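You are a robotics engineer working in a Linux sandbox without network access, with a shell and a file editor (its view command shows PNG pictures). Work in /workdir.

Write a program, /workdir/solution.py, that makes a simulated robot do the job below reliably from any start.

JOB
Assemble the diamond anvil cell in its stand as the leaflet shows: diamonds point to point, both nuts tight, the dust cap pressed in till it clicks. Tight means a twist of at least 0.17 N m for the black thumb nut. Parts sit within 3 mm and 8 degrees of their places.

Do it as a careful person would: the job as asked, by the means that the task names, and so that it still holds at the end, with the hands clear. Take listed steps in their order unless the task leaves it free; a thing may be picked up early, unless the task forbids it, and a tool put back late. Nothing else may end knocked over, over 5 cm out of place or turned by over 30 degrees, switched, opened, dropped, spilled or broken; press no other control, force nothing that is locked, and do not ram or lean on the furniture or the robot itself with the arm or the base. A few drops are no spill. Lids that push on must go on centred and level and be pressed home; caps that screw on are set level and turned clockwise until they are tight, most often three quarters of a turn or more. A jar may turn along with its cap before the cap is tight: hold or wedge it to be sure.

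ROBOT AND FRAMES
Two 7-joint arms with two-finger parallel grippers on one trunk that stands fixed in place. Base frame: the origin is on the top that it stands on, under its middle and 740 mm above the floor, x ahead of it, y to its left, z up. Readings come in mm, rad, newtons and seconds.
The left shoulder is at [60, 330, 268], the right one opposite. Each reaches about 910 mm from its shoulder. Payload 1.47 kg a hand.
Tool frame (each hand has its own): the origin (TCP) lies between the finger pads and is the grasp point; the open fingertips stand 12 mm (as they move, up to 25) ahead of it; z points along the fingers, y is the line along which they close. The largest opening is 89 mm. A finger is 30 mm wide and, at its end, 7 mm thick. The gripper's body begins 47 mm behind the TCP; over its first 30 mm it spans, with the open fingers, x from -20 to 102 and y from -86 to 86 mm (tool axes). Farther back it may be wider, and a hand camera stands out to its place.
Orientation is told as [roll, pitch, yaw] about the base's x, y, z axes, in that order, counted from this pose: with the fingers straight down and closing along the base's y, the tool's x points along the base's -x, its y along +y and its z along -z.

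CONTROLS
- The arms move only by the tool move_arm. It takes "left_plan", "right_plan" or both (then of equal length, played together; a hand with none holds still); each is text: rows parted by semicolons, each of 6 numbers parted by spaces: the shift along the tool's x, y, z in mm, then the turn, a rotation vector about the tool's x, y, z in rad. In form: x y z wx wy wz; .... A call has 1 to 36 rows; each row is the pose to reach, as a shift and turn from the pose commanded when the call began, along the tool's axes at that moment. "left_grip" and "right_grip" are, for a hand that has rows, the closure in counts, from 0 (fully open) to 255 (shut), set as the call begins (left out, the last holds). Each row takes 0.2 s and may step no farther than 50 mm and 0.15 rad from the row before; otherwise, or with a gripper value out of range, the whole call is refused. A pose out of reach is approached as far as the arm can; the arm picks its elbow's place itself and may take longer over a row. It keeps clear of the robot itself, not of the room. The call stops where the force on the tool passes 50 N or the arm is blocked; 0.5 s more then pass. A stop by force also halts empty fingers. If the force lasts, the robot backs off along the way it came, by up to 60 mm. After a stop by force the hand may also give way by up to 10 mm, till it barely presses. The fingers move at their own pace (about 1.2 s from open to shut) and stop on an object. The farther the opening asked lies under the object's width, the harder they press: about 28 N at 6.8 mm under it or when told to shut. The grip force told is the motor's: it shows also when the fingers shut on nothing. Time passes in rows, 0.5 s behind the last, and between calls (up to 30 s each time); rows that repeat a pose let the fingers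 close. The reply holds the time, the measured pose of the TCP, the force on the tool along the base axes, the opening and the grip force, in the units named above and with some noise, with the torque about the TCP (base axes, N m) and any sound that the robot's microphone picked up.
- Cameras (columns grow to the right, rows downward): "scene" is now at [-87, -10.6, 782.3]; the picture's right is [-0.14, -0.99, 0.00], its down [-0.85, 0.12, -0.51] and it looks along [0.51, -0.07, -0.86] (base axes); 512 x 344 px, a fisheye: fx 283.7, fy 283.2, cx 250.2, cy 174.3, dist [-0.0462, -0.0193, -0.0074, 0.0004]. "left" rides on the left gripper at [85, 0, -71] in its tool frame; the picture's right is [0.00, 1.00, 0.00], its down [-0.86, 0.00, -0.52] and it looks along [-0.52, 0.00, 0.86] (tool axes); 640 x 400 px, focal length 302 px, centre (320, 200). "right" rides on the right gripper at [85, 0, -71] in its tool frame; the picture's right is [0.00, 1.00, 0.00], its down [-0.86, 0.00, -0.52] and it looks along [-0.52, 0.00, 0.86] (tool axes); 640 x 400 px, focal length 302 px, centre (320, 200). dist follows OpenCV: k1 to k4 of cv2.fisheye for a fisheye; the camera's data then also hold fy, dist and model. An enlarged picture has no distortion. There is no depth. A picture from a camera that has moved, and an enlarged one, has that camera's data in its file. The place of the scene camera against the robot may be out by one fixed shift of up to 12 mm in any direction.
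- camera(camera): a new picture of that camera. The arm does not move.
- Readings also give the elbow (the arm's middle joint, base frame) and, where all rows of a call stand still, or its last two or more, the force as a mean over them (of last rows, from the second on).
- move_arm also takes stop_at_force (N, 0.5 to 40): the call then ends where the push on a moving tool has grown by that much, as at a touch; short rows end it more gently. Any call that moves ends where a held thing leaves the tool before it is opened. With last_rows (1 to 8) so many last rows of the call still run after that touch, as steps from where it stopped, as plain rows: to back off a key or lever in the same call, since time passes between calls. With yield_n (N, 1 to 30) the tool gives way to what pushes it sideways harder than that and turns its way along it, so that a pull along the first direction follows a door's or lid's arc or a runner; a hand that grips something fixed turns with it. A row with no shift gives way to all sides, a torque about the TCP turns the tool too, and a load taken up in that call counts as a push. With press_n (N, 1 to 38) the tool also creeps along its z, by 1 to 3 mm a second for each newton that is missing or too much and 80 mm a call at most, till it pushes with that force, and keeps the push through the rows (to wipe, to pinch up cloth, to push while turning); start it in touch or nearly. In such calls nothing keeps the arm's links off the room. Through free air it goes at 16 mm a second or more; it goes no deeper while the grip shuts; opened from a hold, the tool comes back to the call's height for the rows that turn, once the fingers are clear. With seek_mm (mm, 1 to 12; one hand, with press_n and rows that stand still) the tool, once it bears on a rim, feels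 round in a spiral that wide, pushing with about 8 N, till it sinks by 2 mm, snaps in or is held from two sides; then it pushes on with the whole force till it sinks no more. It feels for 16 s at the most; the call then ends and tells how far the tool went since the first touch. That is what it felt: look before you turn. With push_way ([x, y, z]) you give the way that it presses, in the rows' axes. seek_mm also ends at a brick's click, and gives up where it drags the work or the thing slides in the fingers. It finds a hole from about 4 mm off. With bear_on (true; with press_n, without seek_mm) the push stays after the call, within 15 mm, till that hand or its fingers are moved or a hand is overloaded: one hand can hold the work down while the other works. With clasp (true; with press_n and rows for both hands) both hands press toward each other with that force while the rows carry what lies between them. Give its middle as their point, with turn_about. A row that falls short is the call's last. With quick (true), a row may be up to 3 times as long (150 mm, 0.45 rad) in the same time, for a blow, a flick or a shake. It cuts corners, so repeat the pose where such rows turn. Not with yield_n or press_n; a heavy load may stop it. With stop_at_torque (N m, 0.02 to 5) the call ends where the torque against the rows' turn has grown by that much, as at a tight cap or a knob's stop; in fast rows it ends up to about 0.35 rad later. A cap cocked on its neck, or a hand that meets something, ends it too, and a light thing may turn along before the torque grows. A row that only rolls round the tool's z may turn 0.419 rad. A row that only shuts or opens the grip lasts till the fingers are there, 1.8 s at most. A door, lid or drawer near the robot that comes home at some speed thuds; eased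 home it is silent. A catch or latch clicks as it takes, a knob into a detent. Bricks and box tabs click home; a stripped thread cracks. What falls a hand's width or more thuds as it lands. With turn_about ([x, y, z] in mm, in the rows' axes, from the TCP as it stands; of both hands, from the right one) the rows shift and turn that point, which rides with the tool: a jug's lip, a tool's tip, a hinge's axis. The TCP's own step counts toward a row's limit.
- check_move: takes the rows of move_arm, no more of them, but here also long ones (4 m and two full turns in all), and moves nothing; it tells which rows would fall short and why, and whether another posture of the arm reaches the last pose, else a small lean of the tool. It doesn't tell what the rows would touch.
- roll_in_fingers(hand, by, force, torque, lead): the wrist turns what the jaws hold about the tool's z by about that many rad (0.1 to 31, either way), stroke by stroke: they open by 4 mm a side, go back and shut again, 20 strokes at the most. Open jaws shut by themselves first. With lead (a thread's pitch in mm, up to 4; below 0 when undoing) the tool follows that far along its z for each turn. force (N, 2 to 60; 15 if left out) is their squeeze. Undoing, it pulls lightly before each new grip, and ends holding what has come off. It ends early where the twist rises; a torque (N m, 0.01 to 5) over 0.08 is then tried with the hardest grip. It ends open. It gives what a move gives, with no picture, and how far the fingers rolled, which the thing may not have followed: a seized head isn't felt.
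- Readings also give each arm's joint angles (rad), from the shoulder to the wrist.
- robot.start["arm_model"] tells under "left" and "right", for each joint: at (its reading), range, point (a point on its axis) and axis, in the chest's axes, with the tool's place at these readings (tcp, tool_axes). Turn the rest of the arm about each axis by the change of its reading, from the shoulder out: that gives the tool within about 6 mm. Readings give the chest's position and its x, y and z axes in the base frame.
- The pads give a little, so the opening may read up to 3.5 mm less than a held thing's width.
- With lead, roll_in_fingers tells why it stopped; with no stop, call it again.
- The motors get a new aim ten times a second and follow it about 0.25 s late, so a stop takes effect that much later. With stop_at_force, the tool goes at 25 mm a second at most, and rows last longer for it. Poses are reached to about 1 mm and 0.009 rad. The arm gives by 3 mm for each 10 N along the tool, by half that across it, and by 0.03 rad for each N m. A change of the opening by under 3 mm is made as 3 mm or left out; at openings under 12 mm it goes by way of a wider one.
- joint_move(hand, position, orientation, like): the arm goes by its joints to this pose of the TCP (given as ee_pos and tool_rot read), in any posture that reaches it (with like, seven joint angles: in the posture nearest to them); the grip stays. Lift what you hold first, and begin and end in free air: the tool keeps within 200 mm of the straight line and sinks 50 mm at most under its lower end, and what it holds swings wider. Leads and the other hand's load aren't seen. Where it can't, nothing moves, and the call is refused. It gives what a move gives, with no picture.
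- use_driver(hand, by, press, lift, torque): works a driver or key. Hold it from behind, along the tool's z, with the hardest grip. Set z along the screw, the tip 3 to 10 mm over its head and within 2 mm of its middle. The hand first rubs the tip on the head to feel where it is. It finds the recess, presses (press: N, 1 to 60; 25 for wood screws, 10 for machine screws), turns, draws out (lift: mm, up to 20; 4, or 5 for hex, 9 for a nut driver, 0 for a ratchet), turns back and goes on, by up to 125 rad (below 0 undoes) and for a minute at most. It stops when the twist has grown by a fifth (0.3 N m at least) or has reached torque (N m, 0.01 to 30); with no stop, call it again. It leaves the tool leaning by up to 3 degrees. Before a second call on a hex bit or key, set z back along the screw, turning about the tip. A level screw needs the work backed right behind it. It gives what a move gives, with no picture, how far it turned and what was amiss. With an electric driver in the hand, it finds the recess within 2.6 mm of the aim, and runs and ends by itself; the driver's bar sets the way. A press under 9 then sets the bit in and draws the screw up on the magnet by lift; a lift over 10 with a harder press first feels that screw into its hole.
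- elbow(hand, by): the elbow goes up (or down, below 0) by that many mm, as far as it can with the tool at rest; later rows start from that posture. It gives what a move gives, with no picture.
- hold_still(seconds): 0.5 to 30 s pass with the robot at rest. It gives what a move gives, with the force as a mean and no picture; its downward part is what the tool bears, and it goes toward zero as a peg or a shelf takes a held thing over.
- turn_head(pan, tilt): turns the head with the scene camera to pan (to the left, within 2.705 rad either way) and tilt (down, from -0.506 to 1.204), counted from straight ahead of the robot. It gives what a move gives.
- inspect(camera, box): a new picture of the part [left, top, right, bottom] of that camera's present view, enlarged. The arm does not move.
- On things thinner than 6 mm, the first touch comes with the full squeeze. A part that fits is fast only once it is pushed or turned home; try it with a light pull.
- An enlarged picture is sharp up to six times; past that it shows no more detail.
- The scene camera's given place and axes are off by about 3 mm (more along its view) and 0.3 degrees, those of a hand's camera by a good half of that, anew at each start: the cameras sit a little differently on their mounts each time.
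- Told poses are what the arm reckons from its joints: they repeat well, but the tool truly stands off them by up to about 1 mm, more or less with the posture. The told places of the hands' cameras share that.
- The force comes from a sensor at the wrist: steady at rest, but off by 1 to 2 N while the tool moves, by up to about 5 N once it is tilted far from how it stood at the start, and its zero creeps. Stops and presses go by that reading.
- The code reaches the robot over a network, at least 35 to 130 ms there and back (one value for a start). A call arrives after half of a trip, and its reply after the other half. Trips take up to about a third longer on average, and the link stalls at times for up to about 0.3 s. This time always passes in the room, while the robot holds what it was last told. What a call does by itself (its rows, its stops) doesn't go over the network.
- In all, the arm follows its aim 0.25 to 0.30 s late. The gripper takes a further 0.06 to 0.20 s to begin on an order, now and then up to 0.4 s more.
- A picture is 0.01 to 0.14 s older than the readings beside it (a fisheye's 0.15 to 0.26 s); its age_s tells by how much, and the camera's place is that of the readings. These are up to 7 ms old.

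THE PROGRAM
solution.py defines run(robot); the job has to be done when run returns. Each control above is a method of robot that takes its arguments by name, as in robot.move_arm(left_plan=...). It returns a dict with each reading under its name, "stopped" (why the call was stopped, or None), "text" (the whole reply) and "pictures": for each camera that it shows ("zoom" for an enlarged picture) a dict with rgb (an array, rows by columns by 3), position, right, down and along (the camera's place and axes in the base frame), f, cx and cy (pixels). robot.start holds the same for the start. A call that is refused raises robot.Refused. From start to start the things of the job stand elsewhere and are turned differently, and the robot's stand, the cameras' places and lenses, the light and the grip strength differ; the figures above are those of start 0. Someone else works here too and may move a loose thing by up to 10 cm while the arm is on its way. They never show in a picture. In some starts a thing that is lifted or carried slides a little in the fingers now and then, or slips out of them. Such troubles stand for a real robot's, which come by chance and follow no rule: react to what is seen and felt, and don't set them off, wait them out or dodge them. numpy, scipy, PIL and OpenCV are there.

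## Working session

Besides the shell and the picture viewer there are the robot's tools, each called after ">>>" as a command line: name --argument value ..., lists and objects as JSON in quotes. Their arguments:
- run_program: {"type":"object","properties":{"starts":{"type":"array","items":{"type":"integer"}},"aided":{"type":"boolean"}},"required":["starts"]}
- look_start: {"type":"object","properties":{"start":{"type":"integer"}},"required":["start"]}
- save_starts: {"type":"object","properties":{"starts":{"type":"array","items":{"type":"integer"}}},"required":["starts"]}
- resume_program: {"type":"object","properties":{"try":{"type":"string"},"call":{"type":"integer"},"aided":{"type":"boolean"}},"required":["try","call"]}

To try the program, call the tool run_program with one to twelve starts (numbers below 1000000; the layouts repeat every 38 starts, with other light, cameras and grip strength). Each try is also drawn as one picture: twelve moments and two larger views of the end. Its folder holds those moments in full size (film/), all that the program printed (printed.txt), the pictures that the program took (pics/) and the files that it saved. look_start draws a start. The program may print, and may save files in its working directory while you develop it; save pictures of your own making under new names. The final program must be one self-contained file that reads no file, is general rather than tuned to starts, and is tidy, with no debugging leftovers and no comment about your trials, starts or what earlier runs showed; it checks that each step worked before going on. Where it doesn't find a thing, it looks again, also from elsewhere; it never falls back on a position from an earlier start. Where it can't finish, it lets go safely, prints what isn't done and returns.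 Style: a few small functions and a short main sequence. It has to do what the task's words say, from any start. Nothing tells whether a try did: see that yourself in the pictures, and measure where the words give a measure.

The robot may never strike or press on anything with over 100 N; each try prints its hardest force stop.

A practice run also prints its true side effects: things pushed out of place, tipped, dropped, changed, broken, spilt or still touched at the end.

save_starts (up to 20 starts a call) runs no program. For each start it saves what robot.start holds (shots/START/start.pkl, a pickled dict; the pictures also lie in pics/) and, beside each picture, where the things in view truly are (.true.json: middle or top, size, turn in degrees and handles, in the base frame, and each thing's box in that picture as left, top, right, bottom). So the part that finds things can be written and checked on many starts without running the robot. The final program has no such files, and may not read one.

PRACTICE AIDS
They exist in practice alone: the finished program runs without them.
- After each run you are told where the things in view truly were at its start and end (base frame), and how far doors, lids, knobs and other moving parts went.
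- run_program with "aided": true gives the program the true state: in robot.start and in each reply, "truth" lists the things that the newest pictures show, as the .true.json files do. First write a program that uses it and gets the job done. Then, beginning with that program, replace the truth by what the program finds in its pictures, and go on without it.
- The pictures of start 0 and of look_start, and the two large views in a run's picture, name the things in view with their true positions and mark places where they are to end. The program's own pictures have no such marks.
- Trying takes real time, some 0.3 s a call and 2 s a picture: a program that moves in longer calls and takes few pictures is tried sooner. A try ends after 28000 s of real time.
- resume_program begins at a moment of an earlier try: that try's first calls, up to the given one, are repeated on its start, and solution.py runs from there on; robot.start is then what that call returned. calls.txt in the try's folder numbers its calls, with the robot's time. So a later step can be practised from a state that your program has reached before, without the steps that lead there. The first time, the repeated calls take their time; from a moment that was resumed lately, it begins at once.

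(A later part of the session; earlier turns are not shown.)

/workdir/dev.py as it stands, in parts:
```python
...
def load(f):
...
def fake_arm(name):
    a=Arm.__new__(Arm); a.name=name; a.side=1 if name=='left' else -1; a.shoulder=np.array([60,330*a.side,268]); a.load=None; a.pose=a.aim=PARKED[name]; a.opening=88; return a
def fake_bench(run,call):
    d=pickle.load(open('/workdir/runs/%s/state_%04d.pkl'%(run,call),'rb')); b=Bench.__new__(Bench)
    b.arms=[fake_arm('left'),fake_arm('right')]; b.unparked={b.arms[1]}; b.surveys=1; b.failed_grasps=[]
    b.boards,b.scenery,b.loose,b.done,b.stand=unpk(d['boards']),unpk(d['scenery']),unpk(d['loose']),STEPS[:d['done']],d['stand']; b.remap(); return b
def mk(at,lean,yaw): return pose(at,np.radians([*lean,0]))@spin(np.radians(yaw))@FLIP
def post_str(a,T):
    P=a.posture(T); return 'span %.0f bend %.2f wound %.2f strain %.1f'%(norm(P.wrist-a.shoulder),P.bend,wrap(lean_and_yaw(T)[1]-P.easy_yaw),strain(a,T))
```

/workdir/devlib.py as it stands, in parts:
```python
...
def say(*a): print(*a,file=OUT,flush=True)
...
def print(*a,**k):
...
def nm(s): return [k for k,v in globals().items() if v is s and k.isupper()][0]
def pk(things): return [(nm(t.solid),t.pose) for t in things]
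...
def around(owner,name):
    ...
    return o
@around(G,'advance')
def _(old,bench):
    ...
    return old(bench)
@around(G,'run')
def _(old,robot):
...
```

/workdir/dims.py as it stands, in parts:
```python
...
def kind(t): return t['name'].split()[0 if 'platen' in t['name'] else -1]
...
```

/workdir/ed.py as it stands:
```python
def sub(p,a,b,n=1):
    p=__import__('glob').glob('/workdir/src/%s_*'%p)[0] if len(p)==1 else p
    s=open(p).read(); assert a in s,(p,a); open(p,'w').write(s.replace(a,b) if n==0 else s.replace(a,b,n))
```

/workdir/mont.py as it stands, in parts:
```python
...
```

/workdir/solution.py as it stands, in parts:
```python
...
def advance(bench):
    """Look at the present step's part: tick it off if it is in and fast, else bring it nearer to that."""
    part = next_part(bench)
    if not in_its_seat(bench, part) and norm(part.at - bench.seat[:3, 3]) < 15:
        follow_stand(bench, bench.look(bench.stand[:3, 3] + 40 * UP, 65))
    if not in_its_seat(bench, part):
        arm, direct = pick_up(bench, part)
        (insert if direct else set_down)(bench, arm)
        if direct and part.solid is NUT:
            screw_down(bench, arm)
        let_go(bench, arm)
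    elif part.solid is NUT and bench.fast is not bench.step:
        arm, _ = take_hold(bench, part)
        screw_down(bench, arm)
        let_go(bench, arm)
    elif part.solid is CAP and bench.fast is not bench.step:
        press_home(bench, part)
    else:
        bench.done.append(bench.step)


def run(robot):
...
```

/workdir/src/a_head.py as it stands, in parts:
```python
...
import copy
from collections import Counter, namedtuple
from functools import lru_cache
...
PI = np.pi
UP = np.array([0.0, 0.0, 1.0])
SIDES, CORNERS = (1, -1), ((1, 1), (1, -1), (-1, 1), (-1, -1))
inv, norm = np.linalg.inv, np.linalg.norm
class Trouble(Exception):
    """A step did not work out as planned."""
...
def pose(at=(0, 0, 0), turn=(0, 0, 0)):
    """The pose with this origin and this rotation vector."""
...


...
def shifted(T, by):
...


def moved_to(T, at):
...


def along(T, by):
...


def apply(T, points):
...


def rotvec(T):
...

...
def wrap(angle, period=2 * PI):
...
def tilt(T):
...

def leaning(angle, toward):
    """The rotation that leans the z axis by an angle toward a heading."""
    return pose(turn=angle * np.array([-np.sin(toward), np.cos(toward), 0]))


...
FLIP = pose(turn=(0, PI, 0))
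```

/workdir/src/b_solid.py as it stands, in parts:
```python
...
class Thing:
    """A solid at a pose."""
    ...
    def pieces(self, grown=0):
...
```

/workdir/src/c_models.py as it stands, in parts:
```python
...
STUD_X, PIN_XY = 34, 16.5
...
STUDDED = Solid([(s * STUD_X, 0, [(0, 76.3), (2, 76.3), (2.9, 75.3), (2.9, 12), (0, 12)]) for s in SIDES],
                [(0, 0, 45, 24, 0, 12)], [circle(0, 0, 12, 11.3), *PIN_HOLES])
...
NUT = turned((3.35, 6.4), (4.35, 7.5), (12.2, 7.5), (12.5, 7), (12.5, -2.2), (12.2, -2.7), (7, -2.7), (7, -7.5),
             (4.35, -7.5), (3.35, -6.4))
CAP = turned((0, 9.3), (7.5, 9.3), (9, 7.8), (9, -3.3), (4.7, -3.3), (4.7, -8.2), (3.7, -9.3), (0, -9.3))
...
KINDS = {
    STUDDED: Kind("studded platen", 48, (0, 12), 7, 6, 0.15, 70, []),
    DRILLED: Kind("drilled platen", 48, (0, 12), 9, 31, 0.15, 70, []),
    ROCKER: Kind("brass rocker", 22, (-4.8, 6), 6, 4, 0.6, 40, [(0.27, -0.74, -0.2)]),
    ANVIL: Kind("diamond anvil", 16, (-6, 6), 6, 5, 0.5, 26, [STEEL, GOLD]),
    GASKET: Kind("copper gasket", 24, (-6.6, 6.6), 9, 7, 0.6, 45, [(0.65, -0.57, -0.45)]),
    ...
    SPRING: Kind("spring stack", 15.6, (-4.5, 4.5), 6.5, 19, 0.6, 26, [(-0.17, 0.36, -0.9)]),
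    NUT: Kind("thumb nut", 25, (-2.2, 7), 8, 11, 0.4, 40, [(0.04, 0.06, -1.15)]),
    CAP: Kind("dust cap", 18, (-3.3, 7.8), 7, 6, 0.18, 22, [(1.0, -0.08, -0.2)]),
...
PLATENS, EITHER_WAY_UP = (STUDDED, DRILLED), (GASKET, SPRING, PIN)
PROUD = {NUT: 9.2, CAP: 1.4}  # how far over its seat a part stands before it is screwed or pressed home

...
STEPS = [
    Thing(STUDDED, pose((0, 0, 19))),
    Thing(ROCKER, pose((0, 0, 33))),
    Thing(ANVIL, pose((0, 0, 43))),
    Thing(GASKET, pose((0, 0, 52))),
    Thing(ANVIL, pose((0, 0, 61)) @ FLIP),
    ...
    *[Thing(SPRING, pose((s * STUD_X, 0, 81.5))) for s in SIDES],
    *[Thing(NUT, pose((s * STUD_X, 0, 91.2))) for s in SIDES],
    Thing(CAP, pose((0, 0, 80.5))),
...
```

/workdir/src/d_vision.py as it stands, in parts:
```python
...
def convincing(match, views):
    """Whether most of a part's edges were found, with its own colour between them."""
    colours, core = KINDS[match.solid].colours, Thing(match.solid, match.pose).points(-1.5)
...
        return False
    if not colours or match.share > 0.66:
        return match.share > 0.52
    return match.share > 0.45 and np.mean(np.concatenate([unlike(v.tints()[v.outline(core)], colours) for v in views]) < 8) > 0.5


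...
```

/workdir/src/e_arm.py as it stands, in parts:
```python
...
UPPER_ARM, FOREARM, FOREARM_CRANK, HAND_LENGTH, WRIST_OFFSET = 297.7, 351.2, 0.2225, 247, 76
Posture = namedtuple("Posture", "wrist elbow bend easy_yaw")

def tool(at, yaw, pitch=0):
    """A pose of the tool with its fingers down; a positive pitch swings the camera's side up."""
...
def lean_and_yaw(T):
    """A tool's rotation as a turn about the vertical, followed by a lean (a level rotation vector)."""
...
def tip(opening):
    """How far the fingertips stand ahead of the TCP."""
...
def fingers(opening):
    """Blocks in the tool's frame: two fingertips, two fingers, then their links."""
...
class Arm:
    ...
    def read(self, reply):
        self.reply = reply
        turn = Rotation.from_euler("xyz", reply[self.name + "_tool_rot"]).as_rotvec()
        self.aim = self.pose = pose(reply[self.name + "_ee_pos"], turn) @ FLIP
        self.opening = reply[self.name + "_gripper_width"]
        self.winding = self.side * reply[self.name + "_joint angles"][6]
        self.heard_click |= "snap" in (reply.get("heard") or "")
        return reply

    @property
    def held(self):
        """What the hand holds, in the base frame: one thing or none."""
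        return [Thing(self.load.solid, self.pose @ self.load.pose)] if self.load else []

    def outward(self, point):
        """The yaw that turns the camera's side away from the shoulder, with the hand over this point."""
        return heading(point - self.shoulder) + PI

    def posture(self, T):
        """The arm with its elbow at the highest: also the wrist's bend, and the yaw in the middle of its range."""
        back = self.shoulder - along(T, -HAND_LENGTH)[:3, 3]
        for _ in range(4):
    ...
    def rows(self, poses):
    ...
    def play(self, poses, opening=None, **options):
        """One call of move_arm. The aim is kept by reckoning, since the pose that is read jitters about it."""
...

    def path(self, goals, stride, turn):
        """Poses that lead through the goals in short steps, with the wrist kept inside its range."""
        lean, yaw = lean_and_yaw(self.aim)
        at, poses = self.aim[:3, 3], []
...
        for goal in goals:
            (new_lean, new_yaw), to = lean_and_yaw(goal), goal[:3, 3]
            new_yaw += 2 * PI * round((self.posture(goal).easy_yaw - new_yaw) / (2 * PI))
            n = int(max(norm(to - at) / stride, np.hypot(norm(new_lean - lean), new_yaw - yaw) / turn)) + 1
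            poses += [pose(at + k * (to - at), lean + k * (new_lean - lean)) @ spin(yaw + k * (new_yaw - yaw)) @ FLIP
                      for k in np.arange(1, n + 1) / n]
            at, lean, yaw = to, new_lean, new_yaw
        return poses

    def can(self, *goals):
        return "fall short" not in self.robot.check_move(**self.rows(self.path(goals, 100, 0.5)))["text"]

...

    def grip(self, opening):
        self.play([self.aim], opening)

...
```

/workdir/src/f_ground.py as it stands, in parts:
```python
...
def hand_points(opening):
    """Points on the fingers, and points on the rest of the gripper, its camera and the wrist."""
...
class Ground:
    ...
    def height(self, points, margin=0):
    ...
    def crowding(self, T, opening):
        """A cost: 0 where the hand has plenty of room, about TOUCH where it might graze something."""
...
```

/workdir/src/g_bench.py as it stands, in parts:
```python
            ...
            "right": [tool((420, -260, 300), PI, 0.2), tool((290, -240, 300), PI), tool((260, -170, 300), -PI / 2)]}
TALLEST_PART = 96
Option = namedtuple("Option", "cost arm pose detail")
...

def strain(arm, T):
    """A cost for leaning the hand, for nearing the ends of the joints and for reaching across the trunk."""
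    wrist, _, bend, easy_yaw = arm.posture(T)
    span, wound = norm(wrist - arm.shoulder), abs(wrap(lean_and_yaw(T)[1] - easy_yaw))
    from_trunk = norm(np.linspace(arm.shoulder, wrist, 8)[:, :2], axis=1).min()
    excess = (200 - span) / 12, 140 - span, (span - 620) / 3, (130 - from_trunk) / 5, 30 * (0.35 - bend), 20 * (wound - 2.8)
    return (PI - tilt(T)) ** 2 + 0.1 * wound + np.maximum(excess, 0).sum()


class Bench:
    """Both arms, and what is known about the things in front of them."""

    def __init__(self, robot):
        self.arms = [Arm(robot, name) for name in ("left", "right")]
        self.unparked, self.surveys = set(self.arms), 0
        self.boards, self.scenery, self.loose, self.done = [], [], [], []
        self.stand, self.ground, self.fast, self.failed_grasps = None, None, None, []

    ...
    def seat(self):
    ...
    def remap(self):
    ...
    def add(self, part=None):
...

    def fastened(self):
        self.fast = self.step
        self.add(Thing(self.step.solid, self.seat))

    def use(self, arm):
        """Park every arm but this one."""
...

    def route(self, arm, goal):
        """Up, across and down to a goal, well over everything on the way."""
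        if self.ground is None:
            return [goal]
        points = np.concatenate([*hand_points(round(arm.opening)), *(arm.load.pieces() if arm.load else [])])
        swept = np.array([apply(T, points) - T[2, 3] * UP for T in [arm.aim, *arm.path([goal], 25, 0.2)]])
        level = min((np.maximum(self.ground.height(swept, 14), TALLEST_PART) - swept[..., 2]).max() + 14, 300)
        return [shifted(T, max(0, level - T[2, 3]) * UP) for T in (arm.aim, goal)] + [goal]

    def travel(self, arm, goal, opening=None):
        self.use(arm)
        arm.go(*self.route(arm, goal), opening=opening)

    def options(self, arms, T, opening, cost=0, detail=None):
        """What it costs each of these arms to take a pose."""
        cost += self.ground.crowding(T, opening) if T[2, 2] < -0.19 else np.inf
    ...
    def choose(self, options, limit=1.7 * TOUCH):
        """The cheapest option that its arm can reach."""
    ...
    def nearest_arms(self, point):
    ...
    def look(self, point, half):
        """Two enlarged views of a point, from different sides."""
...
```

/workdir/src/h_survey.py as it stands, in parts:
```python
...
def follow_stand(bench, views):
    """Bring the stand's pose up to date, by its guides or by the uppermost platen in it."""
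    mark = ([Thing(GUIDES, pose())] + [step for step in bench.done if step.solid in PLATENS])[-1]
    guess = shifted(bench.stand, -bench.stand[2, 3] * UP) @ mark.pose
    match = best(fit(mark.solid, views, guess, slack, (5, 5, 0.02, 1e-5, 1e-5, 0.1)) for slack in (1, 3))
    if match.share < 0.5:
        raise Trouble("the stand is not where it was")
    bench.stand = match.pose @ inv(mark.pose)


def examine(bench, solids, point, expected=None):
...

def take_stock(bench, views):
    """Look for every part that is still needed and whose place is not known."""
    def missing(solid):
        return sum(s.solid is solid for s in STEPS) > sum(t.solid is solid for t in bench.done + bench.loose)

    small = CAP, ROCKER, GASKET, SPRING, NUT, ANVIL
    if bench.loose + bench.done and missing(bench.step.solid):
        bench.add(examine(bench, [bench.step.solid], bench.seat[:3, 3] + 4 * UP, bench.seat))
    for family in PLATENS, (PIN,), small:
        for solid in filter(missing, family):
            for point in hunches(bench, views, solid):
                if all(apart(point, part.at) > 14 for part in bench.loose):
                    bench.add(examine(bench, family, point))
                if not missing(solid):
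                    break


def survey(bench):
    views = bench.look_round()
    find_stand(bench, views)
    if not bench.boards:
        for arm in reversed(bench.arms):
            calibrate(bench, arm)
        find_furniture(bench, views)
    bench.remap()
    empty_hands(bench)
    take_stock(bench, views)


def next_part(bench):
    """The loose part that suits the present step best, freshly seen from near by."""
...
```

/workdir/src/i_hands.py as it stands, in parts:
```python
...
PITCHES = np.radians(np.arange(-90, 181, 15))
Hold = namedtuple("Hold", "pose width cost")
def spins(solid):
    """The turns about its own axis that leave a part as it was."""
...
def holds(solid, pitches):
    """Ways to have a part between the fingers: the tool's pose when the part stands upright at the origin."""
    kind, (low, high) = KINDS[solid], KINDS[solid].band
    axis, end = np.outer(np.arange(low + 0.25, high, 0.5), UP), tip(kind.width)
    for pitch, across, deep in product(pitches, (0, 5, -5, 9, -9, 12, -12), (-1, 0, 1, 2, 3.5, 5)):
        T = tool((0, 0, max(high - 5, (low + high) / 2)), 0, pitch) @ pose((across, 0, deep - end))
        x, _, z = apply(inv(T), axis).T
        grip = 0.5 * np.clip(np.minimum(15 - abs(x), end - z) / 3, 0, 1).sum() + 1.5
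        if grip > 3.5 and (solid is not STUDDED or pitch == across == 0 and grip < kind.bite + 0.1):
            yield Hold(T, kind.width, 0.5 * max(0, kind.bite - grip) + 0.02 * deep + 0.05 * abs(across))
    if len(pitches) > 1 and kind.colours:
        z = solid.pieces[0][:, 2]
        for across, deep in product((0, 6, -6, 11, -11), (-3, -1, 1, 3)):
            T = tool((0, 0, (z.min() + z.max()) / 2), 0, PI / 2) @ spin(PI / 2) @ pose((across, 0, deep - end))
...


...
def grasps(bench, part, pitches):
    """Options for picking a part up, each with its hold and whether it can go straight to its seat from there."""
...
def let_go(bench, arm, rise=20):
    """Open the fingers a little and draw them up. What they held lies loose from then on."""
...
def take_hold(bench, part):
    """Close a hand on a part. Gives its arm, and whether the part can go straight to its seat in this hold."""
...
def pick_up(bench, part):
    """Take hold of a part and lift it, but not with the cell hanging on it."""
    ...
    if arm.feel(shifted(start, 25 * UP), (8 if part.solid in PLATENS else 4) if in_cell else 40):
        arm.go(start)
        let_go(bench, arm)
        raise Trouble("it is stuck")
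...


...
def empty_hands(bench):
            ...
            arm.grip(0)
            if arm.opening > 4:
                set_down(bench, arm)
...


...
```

View /workdir/v/a.png

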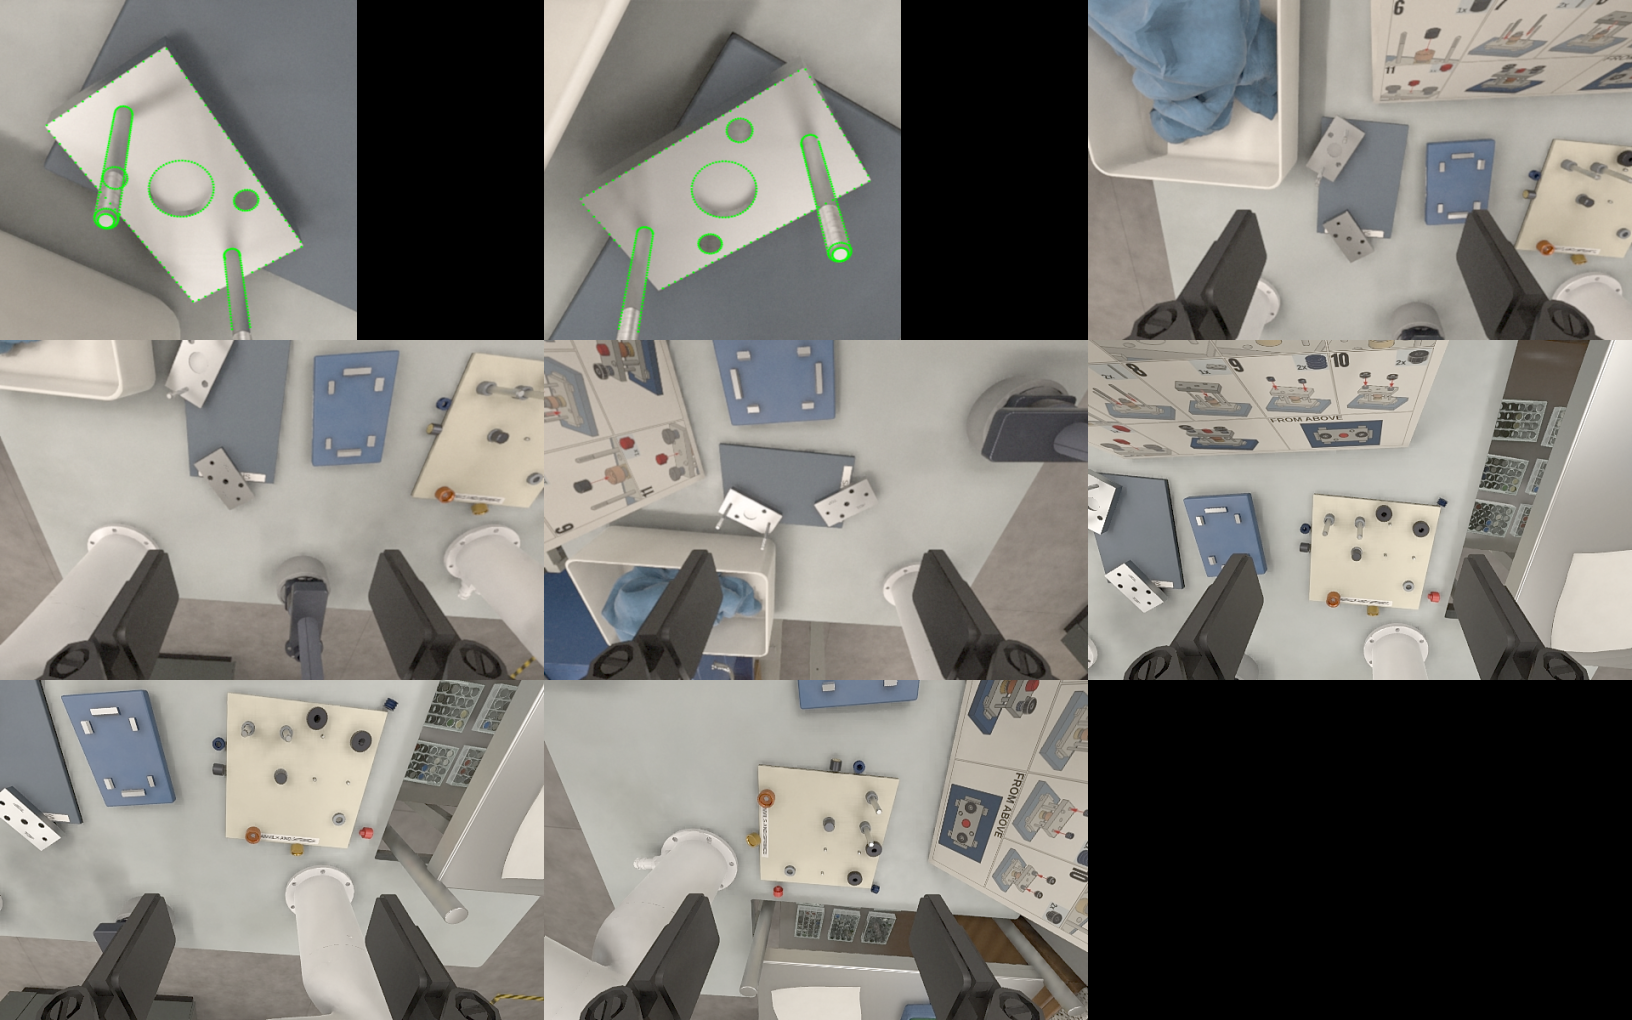

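```bash
cd /workdir && export OMP_NUM_THREADS=1 OPENBLAS_NUM_THREADS=1; cp -r src v/src_024; W=150 ./lg 024_start4 'examine k55' | sed -n '1,/step 5 PIN/p' | grep -E 'examine|!!' | sed -E 's/ (CAP|ROCKER|SPRING|NUT):-?[0-9]+.0\.[0-9]+x//g' | head -8
python3 - <<'EOF'
from ed import sub
s=open('/workdir/src/e_arm.py').read()
a=s.index('    def can(self'); b=s.index('    def grip(self')
s=s[:a]+'''    def margins(self, T):
        """How far a pose is from the ends of the joints and from the trunk: 0 at a limit, 1 well inside it."""
        wrist, elbow, bend, easy_yaw = self.posture(T)
        span, wound = norm(wrist - self.shoulder), abs(wrap(lean_and_yaw(T)[1] - easy_yaw))
        from_trunk = norm(np.linspace(elbow, wrist, 8)[:, :2] - TRUNK, axis=1).min()
        return np.array([(3 - wound) / 0.3, (span - 140) / 60, (640 - span) / 40, (bend - 0.2) / 0.25, (from_trunk - 135) / 70])

    def strain(self, T):
        """A cost for leaning the hand and for nearing the arm's limits."""
        margins = self.margins(T)
        return (PI - tilt(T)) ** 2 - 0.03 * margins[0] + 5 * np.maximum(1 - margins, 0).sum() if margins.min() > 0 else np.inf

    def can(self, *goals):
        """Whether the arm gets through these poses with its elbow up."""
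        poses = self.path(goals, 40, 0.13)
        if min(self.margins(T).min() for T in poses) < min(0, self.margins(self.aim).min()) - 0.1:
            return False
        self.raise_elbow()
        return "fall short" not in self.robot.check_move(**self.rows(poses[::-1 - len(poses) // 36][::-1]))["text"]

    def sag(self):
        return self.posture(self.pose).elbow[2] - self.reply[self.name + "_elbow"][2]

    def raise_elbow(self):
        if self.sag() > 12:
            self.reply = self.robot.elbow(hand=self.name, by=300)

    def follow(self, poses, opening=None):
        """Play poses, a few at a time while the hand leans. Tells what hindered the arm, if anything did."""
        size = 36 if all(T[2, 2] < -0.85 for T in poses) else 6
        for batch in [poses[first:first + size] for first in range(0, len(poses), size)]:
            self.raise_elbow()
            if self.play(batch, opening)["stopped"]:
                return self.reply["stopped"]
            if between(self.pose, batch[-1]) > 10 or self.sag() > 150:
                return "fell short"

    def go(self, *goals, stride=40, opening=None):
        """Move through free air. Where the arm does not get through, it comes back the way it went."""
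        poses = [self.aim, *self.path(goals, stride, 0.13)]
        hindrance = self.follow(poses[1:] + poses[-1:] * 2, opening)
        if hindrance == "fell short":
            reached = np.argmin([between(self.pose, T) for T in poses])
            self.follow(self.path(poses[reached::-1], 45, 0.14))
        if hindrance:
            raise Trouble(f"the {self.name} arm {hindrance}")

    def feel(self, goal, force, stride=4):
        """Go toward a pose till something pushes back. Tells whether something did."""
        stop = self.play(self.path([goal], stride, 0.05)[:36], stop_at_force=force)["stopped"]
        if stop and ("left the tool" in stop or "blocked" in stop):
            raise Trouble(f"the {self.name} arm {stop}")
        return bool(stop)

'''+s[b:]
open('/workdir/src/e_arm.py','w').write(s)
sub('e','Posture = named','TRUNK = (-30, 0)\nPosture = named')
sub('a','''def leaning(angle''','''def between(A, B):
    """How far two poses are apart, with a turn counted as the way that it moves a point 150 mm off."""
    return norm((A - B)[:3, 3]) + 150 * norm(rotvec(inv(A) @ B))


def leaning(angle''')
s=open('/workdir/src/g_bench.py').read()
a=s.index('def strain('); b=s.index('class Bench')
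s=s[:a]+s[b:]
a=s.index('    def route('); b=s.index('    def travel(')
s=s[:a]+'''    def route(self, arm, goal):
        """Up, out from between the arms' bases, across and down to a goal, well over everything on the way."""
        if self.ground is None:
            return [goal]
        points = np.concatenate([*hand_points(round(arm.opening)), *(arm.load.pieces() if arm.load else [])])
        out, back = (shifted(T, (max(0, 260 - T[0, 3]), 0, 0)) for T in (arm.aim, goal))
        route = []
        for ends in (arm.aim, out), (out, back), (back, goal):
            swept = np.array([apply(T, points) - T[2, 3] * UP for T in [ends[0], *arm.path(ends[1:], 25, 0.2, ends[0])]])
            heights = self.ground.height(swept, 14)
            level = (np.maximum(heights * (heights < TALLEST_THING), TALLEST_PART) - swept[..., 2]).max() + 14
            route += [shifted(T, max(0, level - T[2, 3]) * UP) for T in ends]
        return route + [goal]

'''+s[b:]
open('/workdir/src/g_bench.py','w').write(s)
sub('g','strain(arm, T)','arm.strain(T)')
sub('g','TALLEST_PART = 96','TALLEST_PART, TALLEST_THING = 96, 320')
sub('e','''    def path(self, goals, stride, turn):
        """Poses that lead through the goals in short steps, with the wrist kept inside its range."""
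        lean, yaw = lean_and_yaw(self.aim)
        at, poses = self.aim[:3, 3], []
        yaw += 2 * PI * round((self.winding + self.posture(self.aim).easy_yaw - yaw) / (2 * PI))
''','''    def path(self, goals, stride, turn, start=None):
        """Poses that lead through the goals in short steps, with the wrist kept inside its range."""
        start, winding = (self.aim, self.winding) if start is None else (start, 0)
        (lean, yaw), at, poses = lean_and_yaw(start), start[:3, 3], []
        yaw += 2 * PI * round((winding + self.posture(start).easy_yaw - yaw) / (2 * PI))
''')
sub('e','''            n = int(max(norm(to - at) / stride, np.hypot(norm(new_lean - lean), new_yaw - yaw) / turn)) + 1
''','''            n = int(max(norm(to - at) / stride, np.hypot(norm(new_lean - lean), new_yaw - yaw) / turn) + 0.999)
''')
sub('e','''new_yaw
        return poses''','''new_yaw
        return poses or [start]''')
sub('i','''        arm.go(start)
''','''        arm.feel(start, 8)
''')
sub('i','arm.opening > 4','arm.opening > 3')
sub('i','''    if len(pitches) > 1 and kind.colours:''','''    if solid is STUDDED:
        yield from [Hold(tool((STUD_X, 0, 72), s * PI / 2), 5.8, 3) for s in SIDES]
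    if len(pitches) > 1 and kind.colours:''')
sub('d','''    if core[:, 2].min() < -2 or match.score < len(views) * KINDS[match.solid].score:
        return False
    if not colours or match.share > 0.66:
''','''    least = len(views) * KINDS[match.solid].score
    if core[:, 2].min() < -2 or match.score < least:
        return False
    if not colours or match.share > 0.66 or match.score > 1.4 * least and match.share > 0.52:
''')
sub('c','0, 91.2)','0, 93.5)')
sub('c','NUT: 9.2','NUT: 7')
sub('c','8, 11, 0.4','8, 9, 0.4')
sub('g','''    def fastened(self):
        self.fast = self.step
        self.add(Thing(self.step.solid, self.seat))

''','')
sub('g','self.stand, self.ground, self.fast, self.failed_grasps = None, None, None, []','self.stand, self.ground, self.step, self.failed_grasps = None, None, None, []')
sub('g','''    @property
    def step(self):
        return STEPS[min(len(self.done), len(STEPS) - 1)]

''','')
sub('g','self.unparked, self.surveys = set(self.arms), 0','self.unparked, self.surveys, self.lost = set(self.arms), 0, True')
sub('h','''    take_stock(bench, views)


def next''','''    take_stock(bench, views)
    bench.lost = False


def next''')
EOF
cat > src/j_main.py <<'EOF'


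# ---------------------------------------------------------------- the job

THREAD_PITCH, NUT_TWIST, CAP_PUSH = 1, 0.25, 38
TRIES = 8


def in_its_seat(bench, part):
    """Whether a part stands squarely in its seat; a nut or the cap may still stand proud."""
    off = inv(bench.seat) @ part.pose
    upright = abs(off[2, 2]) if part.solid in EITHER_WAY_UP else off[2, 2]
    square = part.solid not in PLATENS or abs(off[1, 0]) < 0.06
    return square and upright > np.cos(0.1) and norm(off[:2, 3]) < 2.3 and -2.3 < off[2, 3] < PROUD.get(part.solid, 0) + 2.3


def screw(arm, travel):
    """Turn the nut between the fingers down by so many mm at the most. Tells whether it got tight."""
    left = 2 * PI * travel / THREAD_PITCH
    while left > 0.5:
        reply = arm.read(arm.robot.roll_in_fingers(hand=arm.name, by=min(left, 31), lead=THREAD_PITCH, torque=NUT_TWIST))
        arm.load = None
        if reply["stopped"]:
            return "torque asked for" in reply["stopped"]
        left -= max(reply["fingers rolled"], 1)
    return False


def place(bench):
    """Look at the present step's part: tick it off if it sits in its place, else bring it nearer to that."""
    part = next_part(bench)
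    if not in_its_seat(bench, part) and norm(part.at - bench.seat[:3, 3]) < 15:
        follow_stand(bench, bench.look(bench.stand[:3, 3] + 40 * UP, 65))
    proud = part.at[2] - bench.seat[2, 3]
    if not in_its_seat(bench, part):
        (arm, direct), proud = pick_up(bench, part), PROUD.get(part.solid)
        (insert if direct else set_down)(bench, arm)
    elif part.solid is NUT and proud > 1.5:
        arm, direct = take_hold(bench, part)
    else:
        bench.done.append(bench.step)
        return True
    if direct and part.solid is NUT:
        screw(arm, proud - 0.3)
        bench.add(Thing(NUT, bench.seat))
    let_go(bench, arm)
    return False


def tighten(bench):
    """Tighten a nut. Both are run down first, since one alone would rock the platen on the diamonds."""
    follow_stand(bench, bench.look(bench.stand[:3, 3] + 70 * UP, 60))
    arm, square = take_hold(bench, Thing(NUT, bench.seat))
    tight = square and screw(arm, 2.5)
    arm.load = None
    let_go(bench, arm)
    return tight


def press_home(bench):
    """Press on the cap with shut fingers. Tells whether it has clicked."""
    follow_stand(bench, bench.look(bench.stand[:3, 3] + 70 * UP, 60))
    top = bench.seat[:3, 3] + (9.3 + tip(0)) * UP
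    _, arm, T, _ = bench.choose([option for turn in spins(CAP)
                                 for option in bench.options(bench.nearest_arms(top), moved_to(turn @ FLIP, top), 0)])
    bench.travel(arm, shifted(T, 20 * UP), 0)
    if not arm.feel(shifted(T, -5 * UP), 3, 2) or arm.pose[2, 3] > top[2] + 5:
        raise Trouble("the fingers did not come down on it")
    arm.play([arm.aim] * 16, press_n=CAP_PUSH)
    if not arm.heard_click:
        arm.play([along(arm.aim, 2)] * 4)
    arm.play(arm.path([along(arm.aim, -40)], 8, 0.1))
    return any(arm.heard_click for arm in bench.arms)


JOB = [*[(place, step) for step in STEPS[:-1]], *[(tighten, step) for step in STEPS[-3:-1]],
       (place, STEPS[-1]), (press_home, STEPS[-1])]


def persist(robot, bench, action):
    """Repeat an action till it tells that it is done. After any trouble, look the bench over afresh."""
    for _ in range(TRIES):
        try:
            if bench.lost:
                survey(bench)
            if action(bench):
                return True
        except (Trouble, robot.Refused) as trouble:
            print(f"{KINDS[bench.step.solid].name}: {trouble}")
            bench.lost = True
    return False


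def withdraw(bench):
    empty_hands(bench)
    bench.use(None)
    return True


def run(robot):
    bench, left = Bench(robot), list(JOB)
    for action, bench.step in JOB:
        if not persist(robot, bench, action):
            break
        left.pop(0)
    bench.lost = False
    if not persist(robot, bench, withdraw):
        print("Not done: the hands are not clear")
    for action, step in left:
        print("Not done:", action.__name__.replace("_", " "), KINDS[step.solid].name)
EOF
python3 - <<'EOF'
from ed import sub
sub('h','''    bench.stand = match.pose @ inv(mark.pose)
''','''    bench.stand = match.pose @ inv(mark.pose)
    bench.remap()
''')
sub('i','''[view])
    bench.remap()
''','''[view])
''')
sub('j','''bench.step)
        return True''','''bench.step)
        bench.remap()
        return True''')
sub('a','Counter, ','')
s=open('/workdir/devlib.py').read()
a=s.index("@around(G,'advance')"); b=s.index("@around(G,'run')")
s=s[:a]+'''@around(G,'persist')
def _(old,robot,bench,action):
    def act(bench):
        say('== step',len(bench.done) if action is place else action.__name__,nm(bench.step.solid),'call',SPY.n,'t',SPY.t,'real %.0f cpu %.0f'%(time.time()-T0,time.process_time()))
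        pickle.dump(dict(boards=pk(bench.boards),scenery=pk(bench.scenery),loose=pk(bench.loose),done=len(bench.done),stand=bench.stand,arms=[(a.mount,a.white) for a in bench.arms]),open('state_%04d.pkl'%SPY.n,'wb'))
        return action(bench)
    return old(robot,bench,act)
'''+s[b:]
open('/workdir/devlib.py','w').write(s)
sub('dev.py',"d['stand']; b.remap()","d['stand']; b.step=STEPS[d['done']]; b.remap()")
sub('dev.py',"strain(a,T))","a.strain(T))")
sub('dev.py',"a.opening=88;","a.opening=88; a.winding=0; a.raise_elbow=lambda:0; a.go=lambda *x,**k:0; a.robot=NS(check_move=lambda **k:{'text':''});")
EOF
cat > t21.py <<'EOF'
# offline grasp planning for all parts in the first state of each run
from dev import *
for run in sorted(glob.glob('runs/'+sys.argv[1])):
    call=int(sorted(glob.glob(run+'/state_*'))[0][-8:-4]); b=fake_bench(run[5:],call)
    for i,step in enumerate(STEPS):
        b.step,b.done=step,STEPS[:i]
        part=min((p for p in b.loose if p.solid is step.solid),key=lambda p:tilt(p.pose@step.pose)); b.loose.remove(part); b.remap(); t=time.time()
        try:
            try: o=b.choose(grasps(b,part,[0]),3); continue
            except Trouble: o=b.choose(grasps(b,part,PITCHES))
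            print(run[14:],nm(part.solid),part.at.round(),'t%.0f'%np.degrees(tilt(part.pose)),o.arm.name,'cost %.1f crowd %.1f'%(o.cost,b.ground.crowding(o.pose,o.detail[0].width+6)),np.degrees(lean_and_yaw(o.pose)[0][:2]).round(),'phi %.0f w%.0f'%(180-np.degrees(tilt(o.detail[0].pose)),o.detail[0].width),'direct' if o.detail[1] else '','m %.1f'%o.arm.margins(o.pose).min(),'%.0fs'%(time.time()-t))
        except Trouble: print(run[14:],nm(part.solid),part.at.round(),'NONE %.0fs'%(time.time()-t))
EOF
python3 t21.py '024*'
```

```text
 examine k55 [ 273.3 -264.2 19.6] -> ANVIL [ 272.8 -264.2 18.7] t180 h180 err [-0.2 -1.2 -0.3] true t180 | ANVIL:88/0.76 ANVIL:88/0.76
 examine k58 [261.4 -97.9 61.1] -> None | ANVIL:66/0.66x ANVIL:65/0.66x
!! diamond anvil: it is not in sight
 examine k60 [261.3 -98.9 65. ] -> None | ANVIL:52/0.64x ANVIL:51/0.63x
 examine k61 [ 450 -238 7] -> None | GASKET:-8/0.33x ANVIL:-14/0.28x
 examine k62 [ 518 -248 7] -> None | GASKET:-11/0.32x ANVIL:-12/0.29x
 examine k63 [250 -74 25] -> None | GASKET:11/0.42x ANVIL:1/0.36x
 examine k64 [ 244 -126 25] -> None | GASKET:2/0.39x ANVIL:9/0.44x
0 STUDDED [245. 228.  -0.] t0 left cost 4.9 crowd 0.0 [-0.  0.] phi 0 w6 direct m 0.5 0s
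0 ROCKER [ 250. -180.   15.] t0 right cost 3.0 crowd 0.0 [-0.  0.] phi 0 w22 direct m 0.4 8s
0 GASKET [ 268. -243.   15.] t0 right cost 1.8 crowd 0.0 [-6. 14.] phi 15 w24 direct m 1.2 8s
0 DRILLED [255. 141.   8.] t10 left cost 1.4 crowd 0.0 [-0.  5.] phi 15 w48 direct m 1.2 2s
0 CAP [ 185. -345.   10.] t2 right cost 5.2 crowd 0.0 [ 7. 29.] phi 30 w18 direct m 0.8 6s
1 ROCKER [ 244. -205.   14.] t0 right cost 3.8 crowd 0.0 [-9. 12.] phi 15 w22 direct m 1.2 8s
1 DRILLED [209. 127.   6.] t11 left cost 2.0 crowd 0.0 [ 15. -13.] phi 15 w48 direct m 1.2 1s
1 SPRING [ 428. -232.    8.] t90 right cost 13.7 crowd 1.5 [15. -1.] phi 90 w16  m 1.0 3s
1 NUT [ 406. -107.    7.] t180 right cost 29.6 crowd 0.1 [-0. -0.] phi 180 w25  m 1.0 2s
1 CAP [ 222. -334.   17.] t0 right cost 4.2 crowd 0.0 [-3. 30.] phi 30 w18 direct m 1.4 6s
11 ROCKER [ 144. -156.    6.] t0 right cost 5.7 crowd 0.3 [-15.   3.] phi 15 w22 direct m 0.7 7s
11 ANVIL [ 212. -155.    7.] t1 right cost 3.4 crowd 0.0 [-15.   1.] phi 15 w16 direct m 1.1 7s
11 GASKET [ 236. -279.   15.] t0 right cost 4.3 crowd 0.0 [ 2. 15.] phi 15 w24 direct m 0.5 7s
11 ANVIL [ 264. -237.   19.] t180 right cost 3.2 crowd 0.7 [ 5. 14.] phi 15 w16 direct m 1.0 9s
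11 DRILLED [166. 151.   8.] t0 left cost 2.1 crowd 0.0 [ 8. 13.] phi 15 w48 direct m 0.9 2s
11 NUT [ 364. -273.   12.] t58 right cost 9.9 crowd 0.0 [13. -1.] phi 60 w25  m 0.9 2s
11 NUT [ 365. -324.   12.] t63 right cost 9.2 crowd 0.0 [0. 3.] phi 60 w25  m 1.1 3s
11 CAP [ 200. -402.    9.] t0 right cost 8.2 crowd 1.5 [-20.  22.] phi 30 w18 direct m 0.5 2s
2 ROCKER [ 150. -150.   11.] t37 right cost 5.9 crowd 0.2 [ -5. -37.] phi 0 w22 direct m 0.3 7s
2 GASKET [ 156. -210.   15.] t0 right cost 5.2 crowd 0.0 [-20.  22.] phi 30 w24 direct m 1.2 7s
2 ANVIL [ 257. -236.   19.] t179 right cost 3.2 crowd 0.0 [ 5. 14.] phi 15 w16 direct m 0.9 8s
2 DRILLED [178. 176.   5.] t7 left cost 8.7 crowd 0.4 [ 10. -18.] phi 15 w48 direct m 0.0 1s
2 SPRING [ 236. -356.   13.] t1 right cost 4.3 crowd 0.0 [-14.  27.] phi 30 w16 direct m 1.4 7s
2 NUT [ 281. -339.   16.] t1 right cost 4.0 crowd 0.0 [0. 0.] phi 0 w25 direct m 0.1 5s
2 CAP [  76. -255.   10.] t0 right cost 9.2 crowd 0.0 [-29.   7.] phi 30 w18 direct m 0.0 2s
3 DRILLED [189. 115.   8.] t9 left cost 1.3 crowd 0.0 [8. 4.] phi 15 w48 direct m 1.3 2s
3 SPRING [ 412. -288.    9.] t133 right cost 4.0 crowd 0.0 [-4. 32.] phi 15 w16 direct m 3.8 7s
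3 NUT [ 371. -121.   11.] t49 right cost 9.5 crowd 0.0 [12. 12.] phi 60 w25  m 1.8 2s
3 CAP [ 257. -368.    9.] t0 right cost 5.3 crowd 1.0 [-26.  15.] phi 30 w18 direct m 1.1 3s
4 ROCKER [ 168. -204.   14.] t1 right cost 7.1 crowd 0.0 [-29.  -8.] phi 30 w22 direct m 1.0 7s
4 ANVIL [ 286. -231.   15.] t0 right cost 3.1 crowd 0.2 [0. 0.] phi 0 w16 direct m 0.5 6s
4 GASKET [ 235. -234.   16.] t0 right cost 2.9 crowd 0.0 [-11.  11.] phi 15 w24 direct m 0.9 8s
4 ANVIL [ 273. -264.   20.] t180 right cost 2.9 crowd 0.6 [ 5. 14.] phi 15 w16 direct m 1.0 9s
4 SPRING [ 245. -337.   13.] t180 right cost 4.3 crowd 0.0 [-2. 15.] phi 15 w16 direct m 0.7 8s
4 CAP [ 190. -368.   17.] t0 right cost 4.3 crowd 0.0 [ 9. 29.] phi 30 w18 direct m 1.0 6s
5 ROCKER [ 256. -279.   14.] t0 right cost 4.5 crowd 0.0 [-9. 12.] phi 15 w22 direct m 0.8 7s
5 ANVIL [ 291. -304.   19.] t179 right cost 2.3 crowd 0.0 [11. 10.] phi 15 w16 direct m 1.0 9s
5 SPRING [ 389. -315.    9.] t44 right cost 6.5 crowd 0.0 [-11.   0.] phi 45 w16 direct m 1.2 3s
5 NUT [ 400. -359.   13.] t90 right cost 17.2 crowd 4.0 [30.  0.] phi 90 w25  m 2.4 1s
5 CAP [ 135. -383.    9.] t0 right cost 8.5 crowd 0.3 [10. 28.] phi 30 w18 direct m 0.2 2s
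8 ROCKER [ 159. -283.   10.] t29 right cost 12.5 crowd 2.2 [-36.  22.] phi 60 w22  m 1.0 2s
8 ANVIL [ 287. -168.    8.] t90 right cost 12.8 crowd 1.5 [ 2. 15.] phi 90 w16  m 1.9 2s
8 GASKET [ 188. -213.   15.] t0 right cost 4.8 crowd 0.0 [-10.  11.] phi 15 w24 direct m 0.4 8s
8 ANVIL [ 279. -254.   19.] t180 right cost 2.7 crowd 0.0 [ 6. 14.] phi 15 w16 direct m 1.1 9s
8 SPRING [ 366. -387.    7.] t90 right cost 12.5 crowd 0.0 [0. 0.] phi 90 w16  m 0.8 3s
8 CAP [ 189. -390.    8.] t90 right cost 34.0 crowd 1.8 [ 1. 15.] phi 90 w18  m 0.0 1s
```

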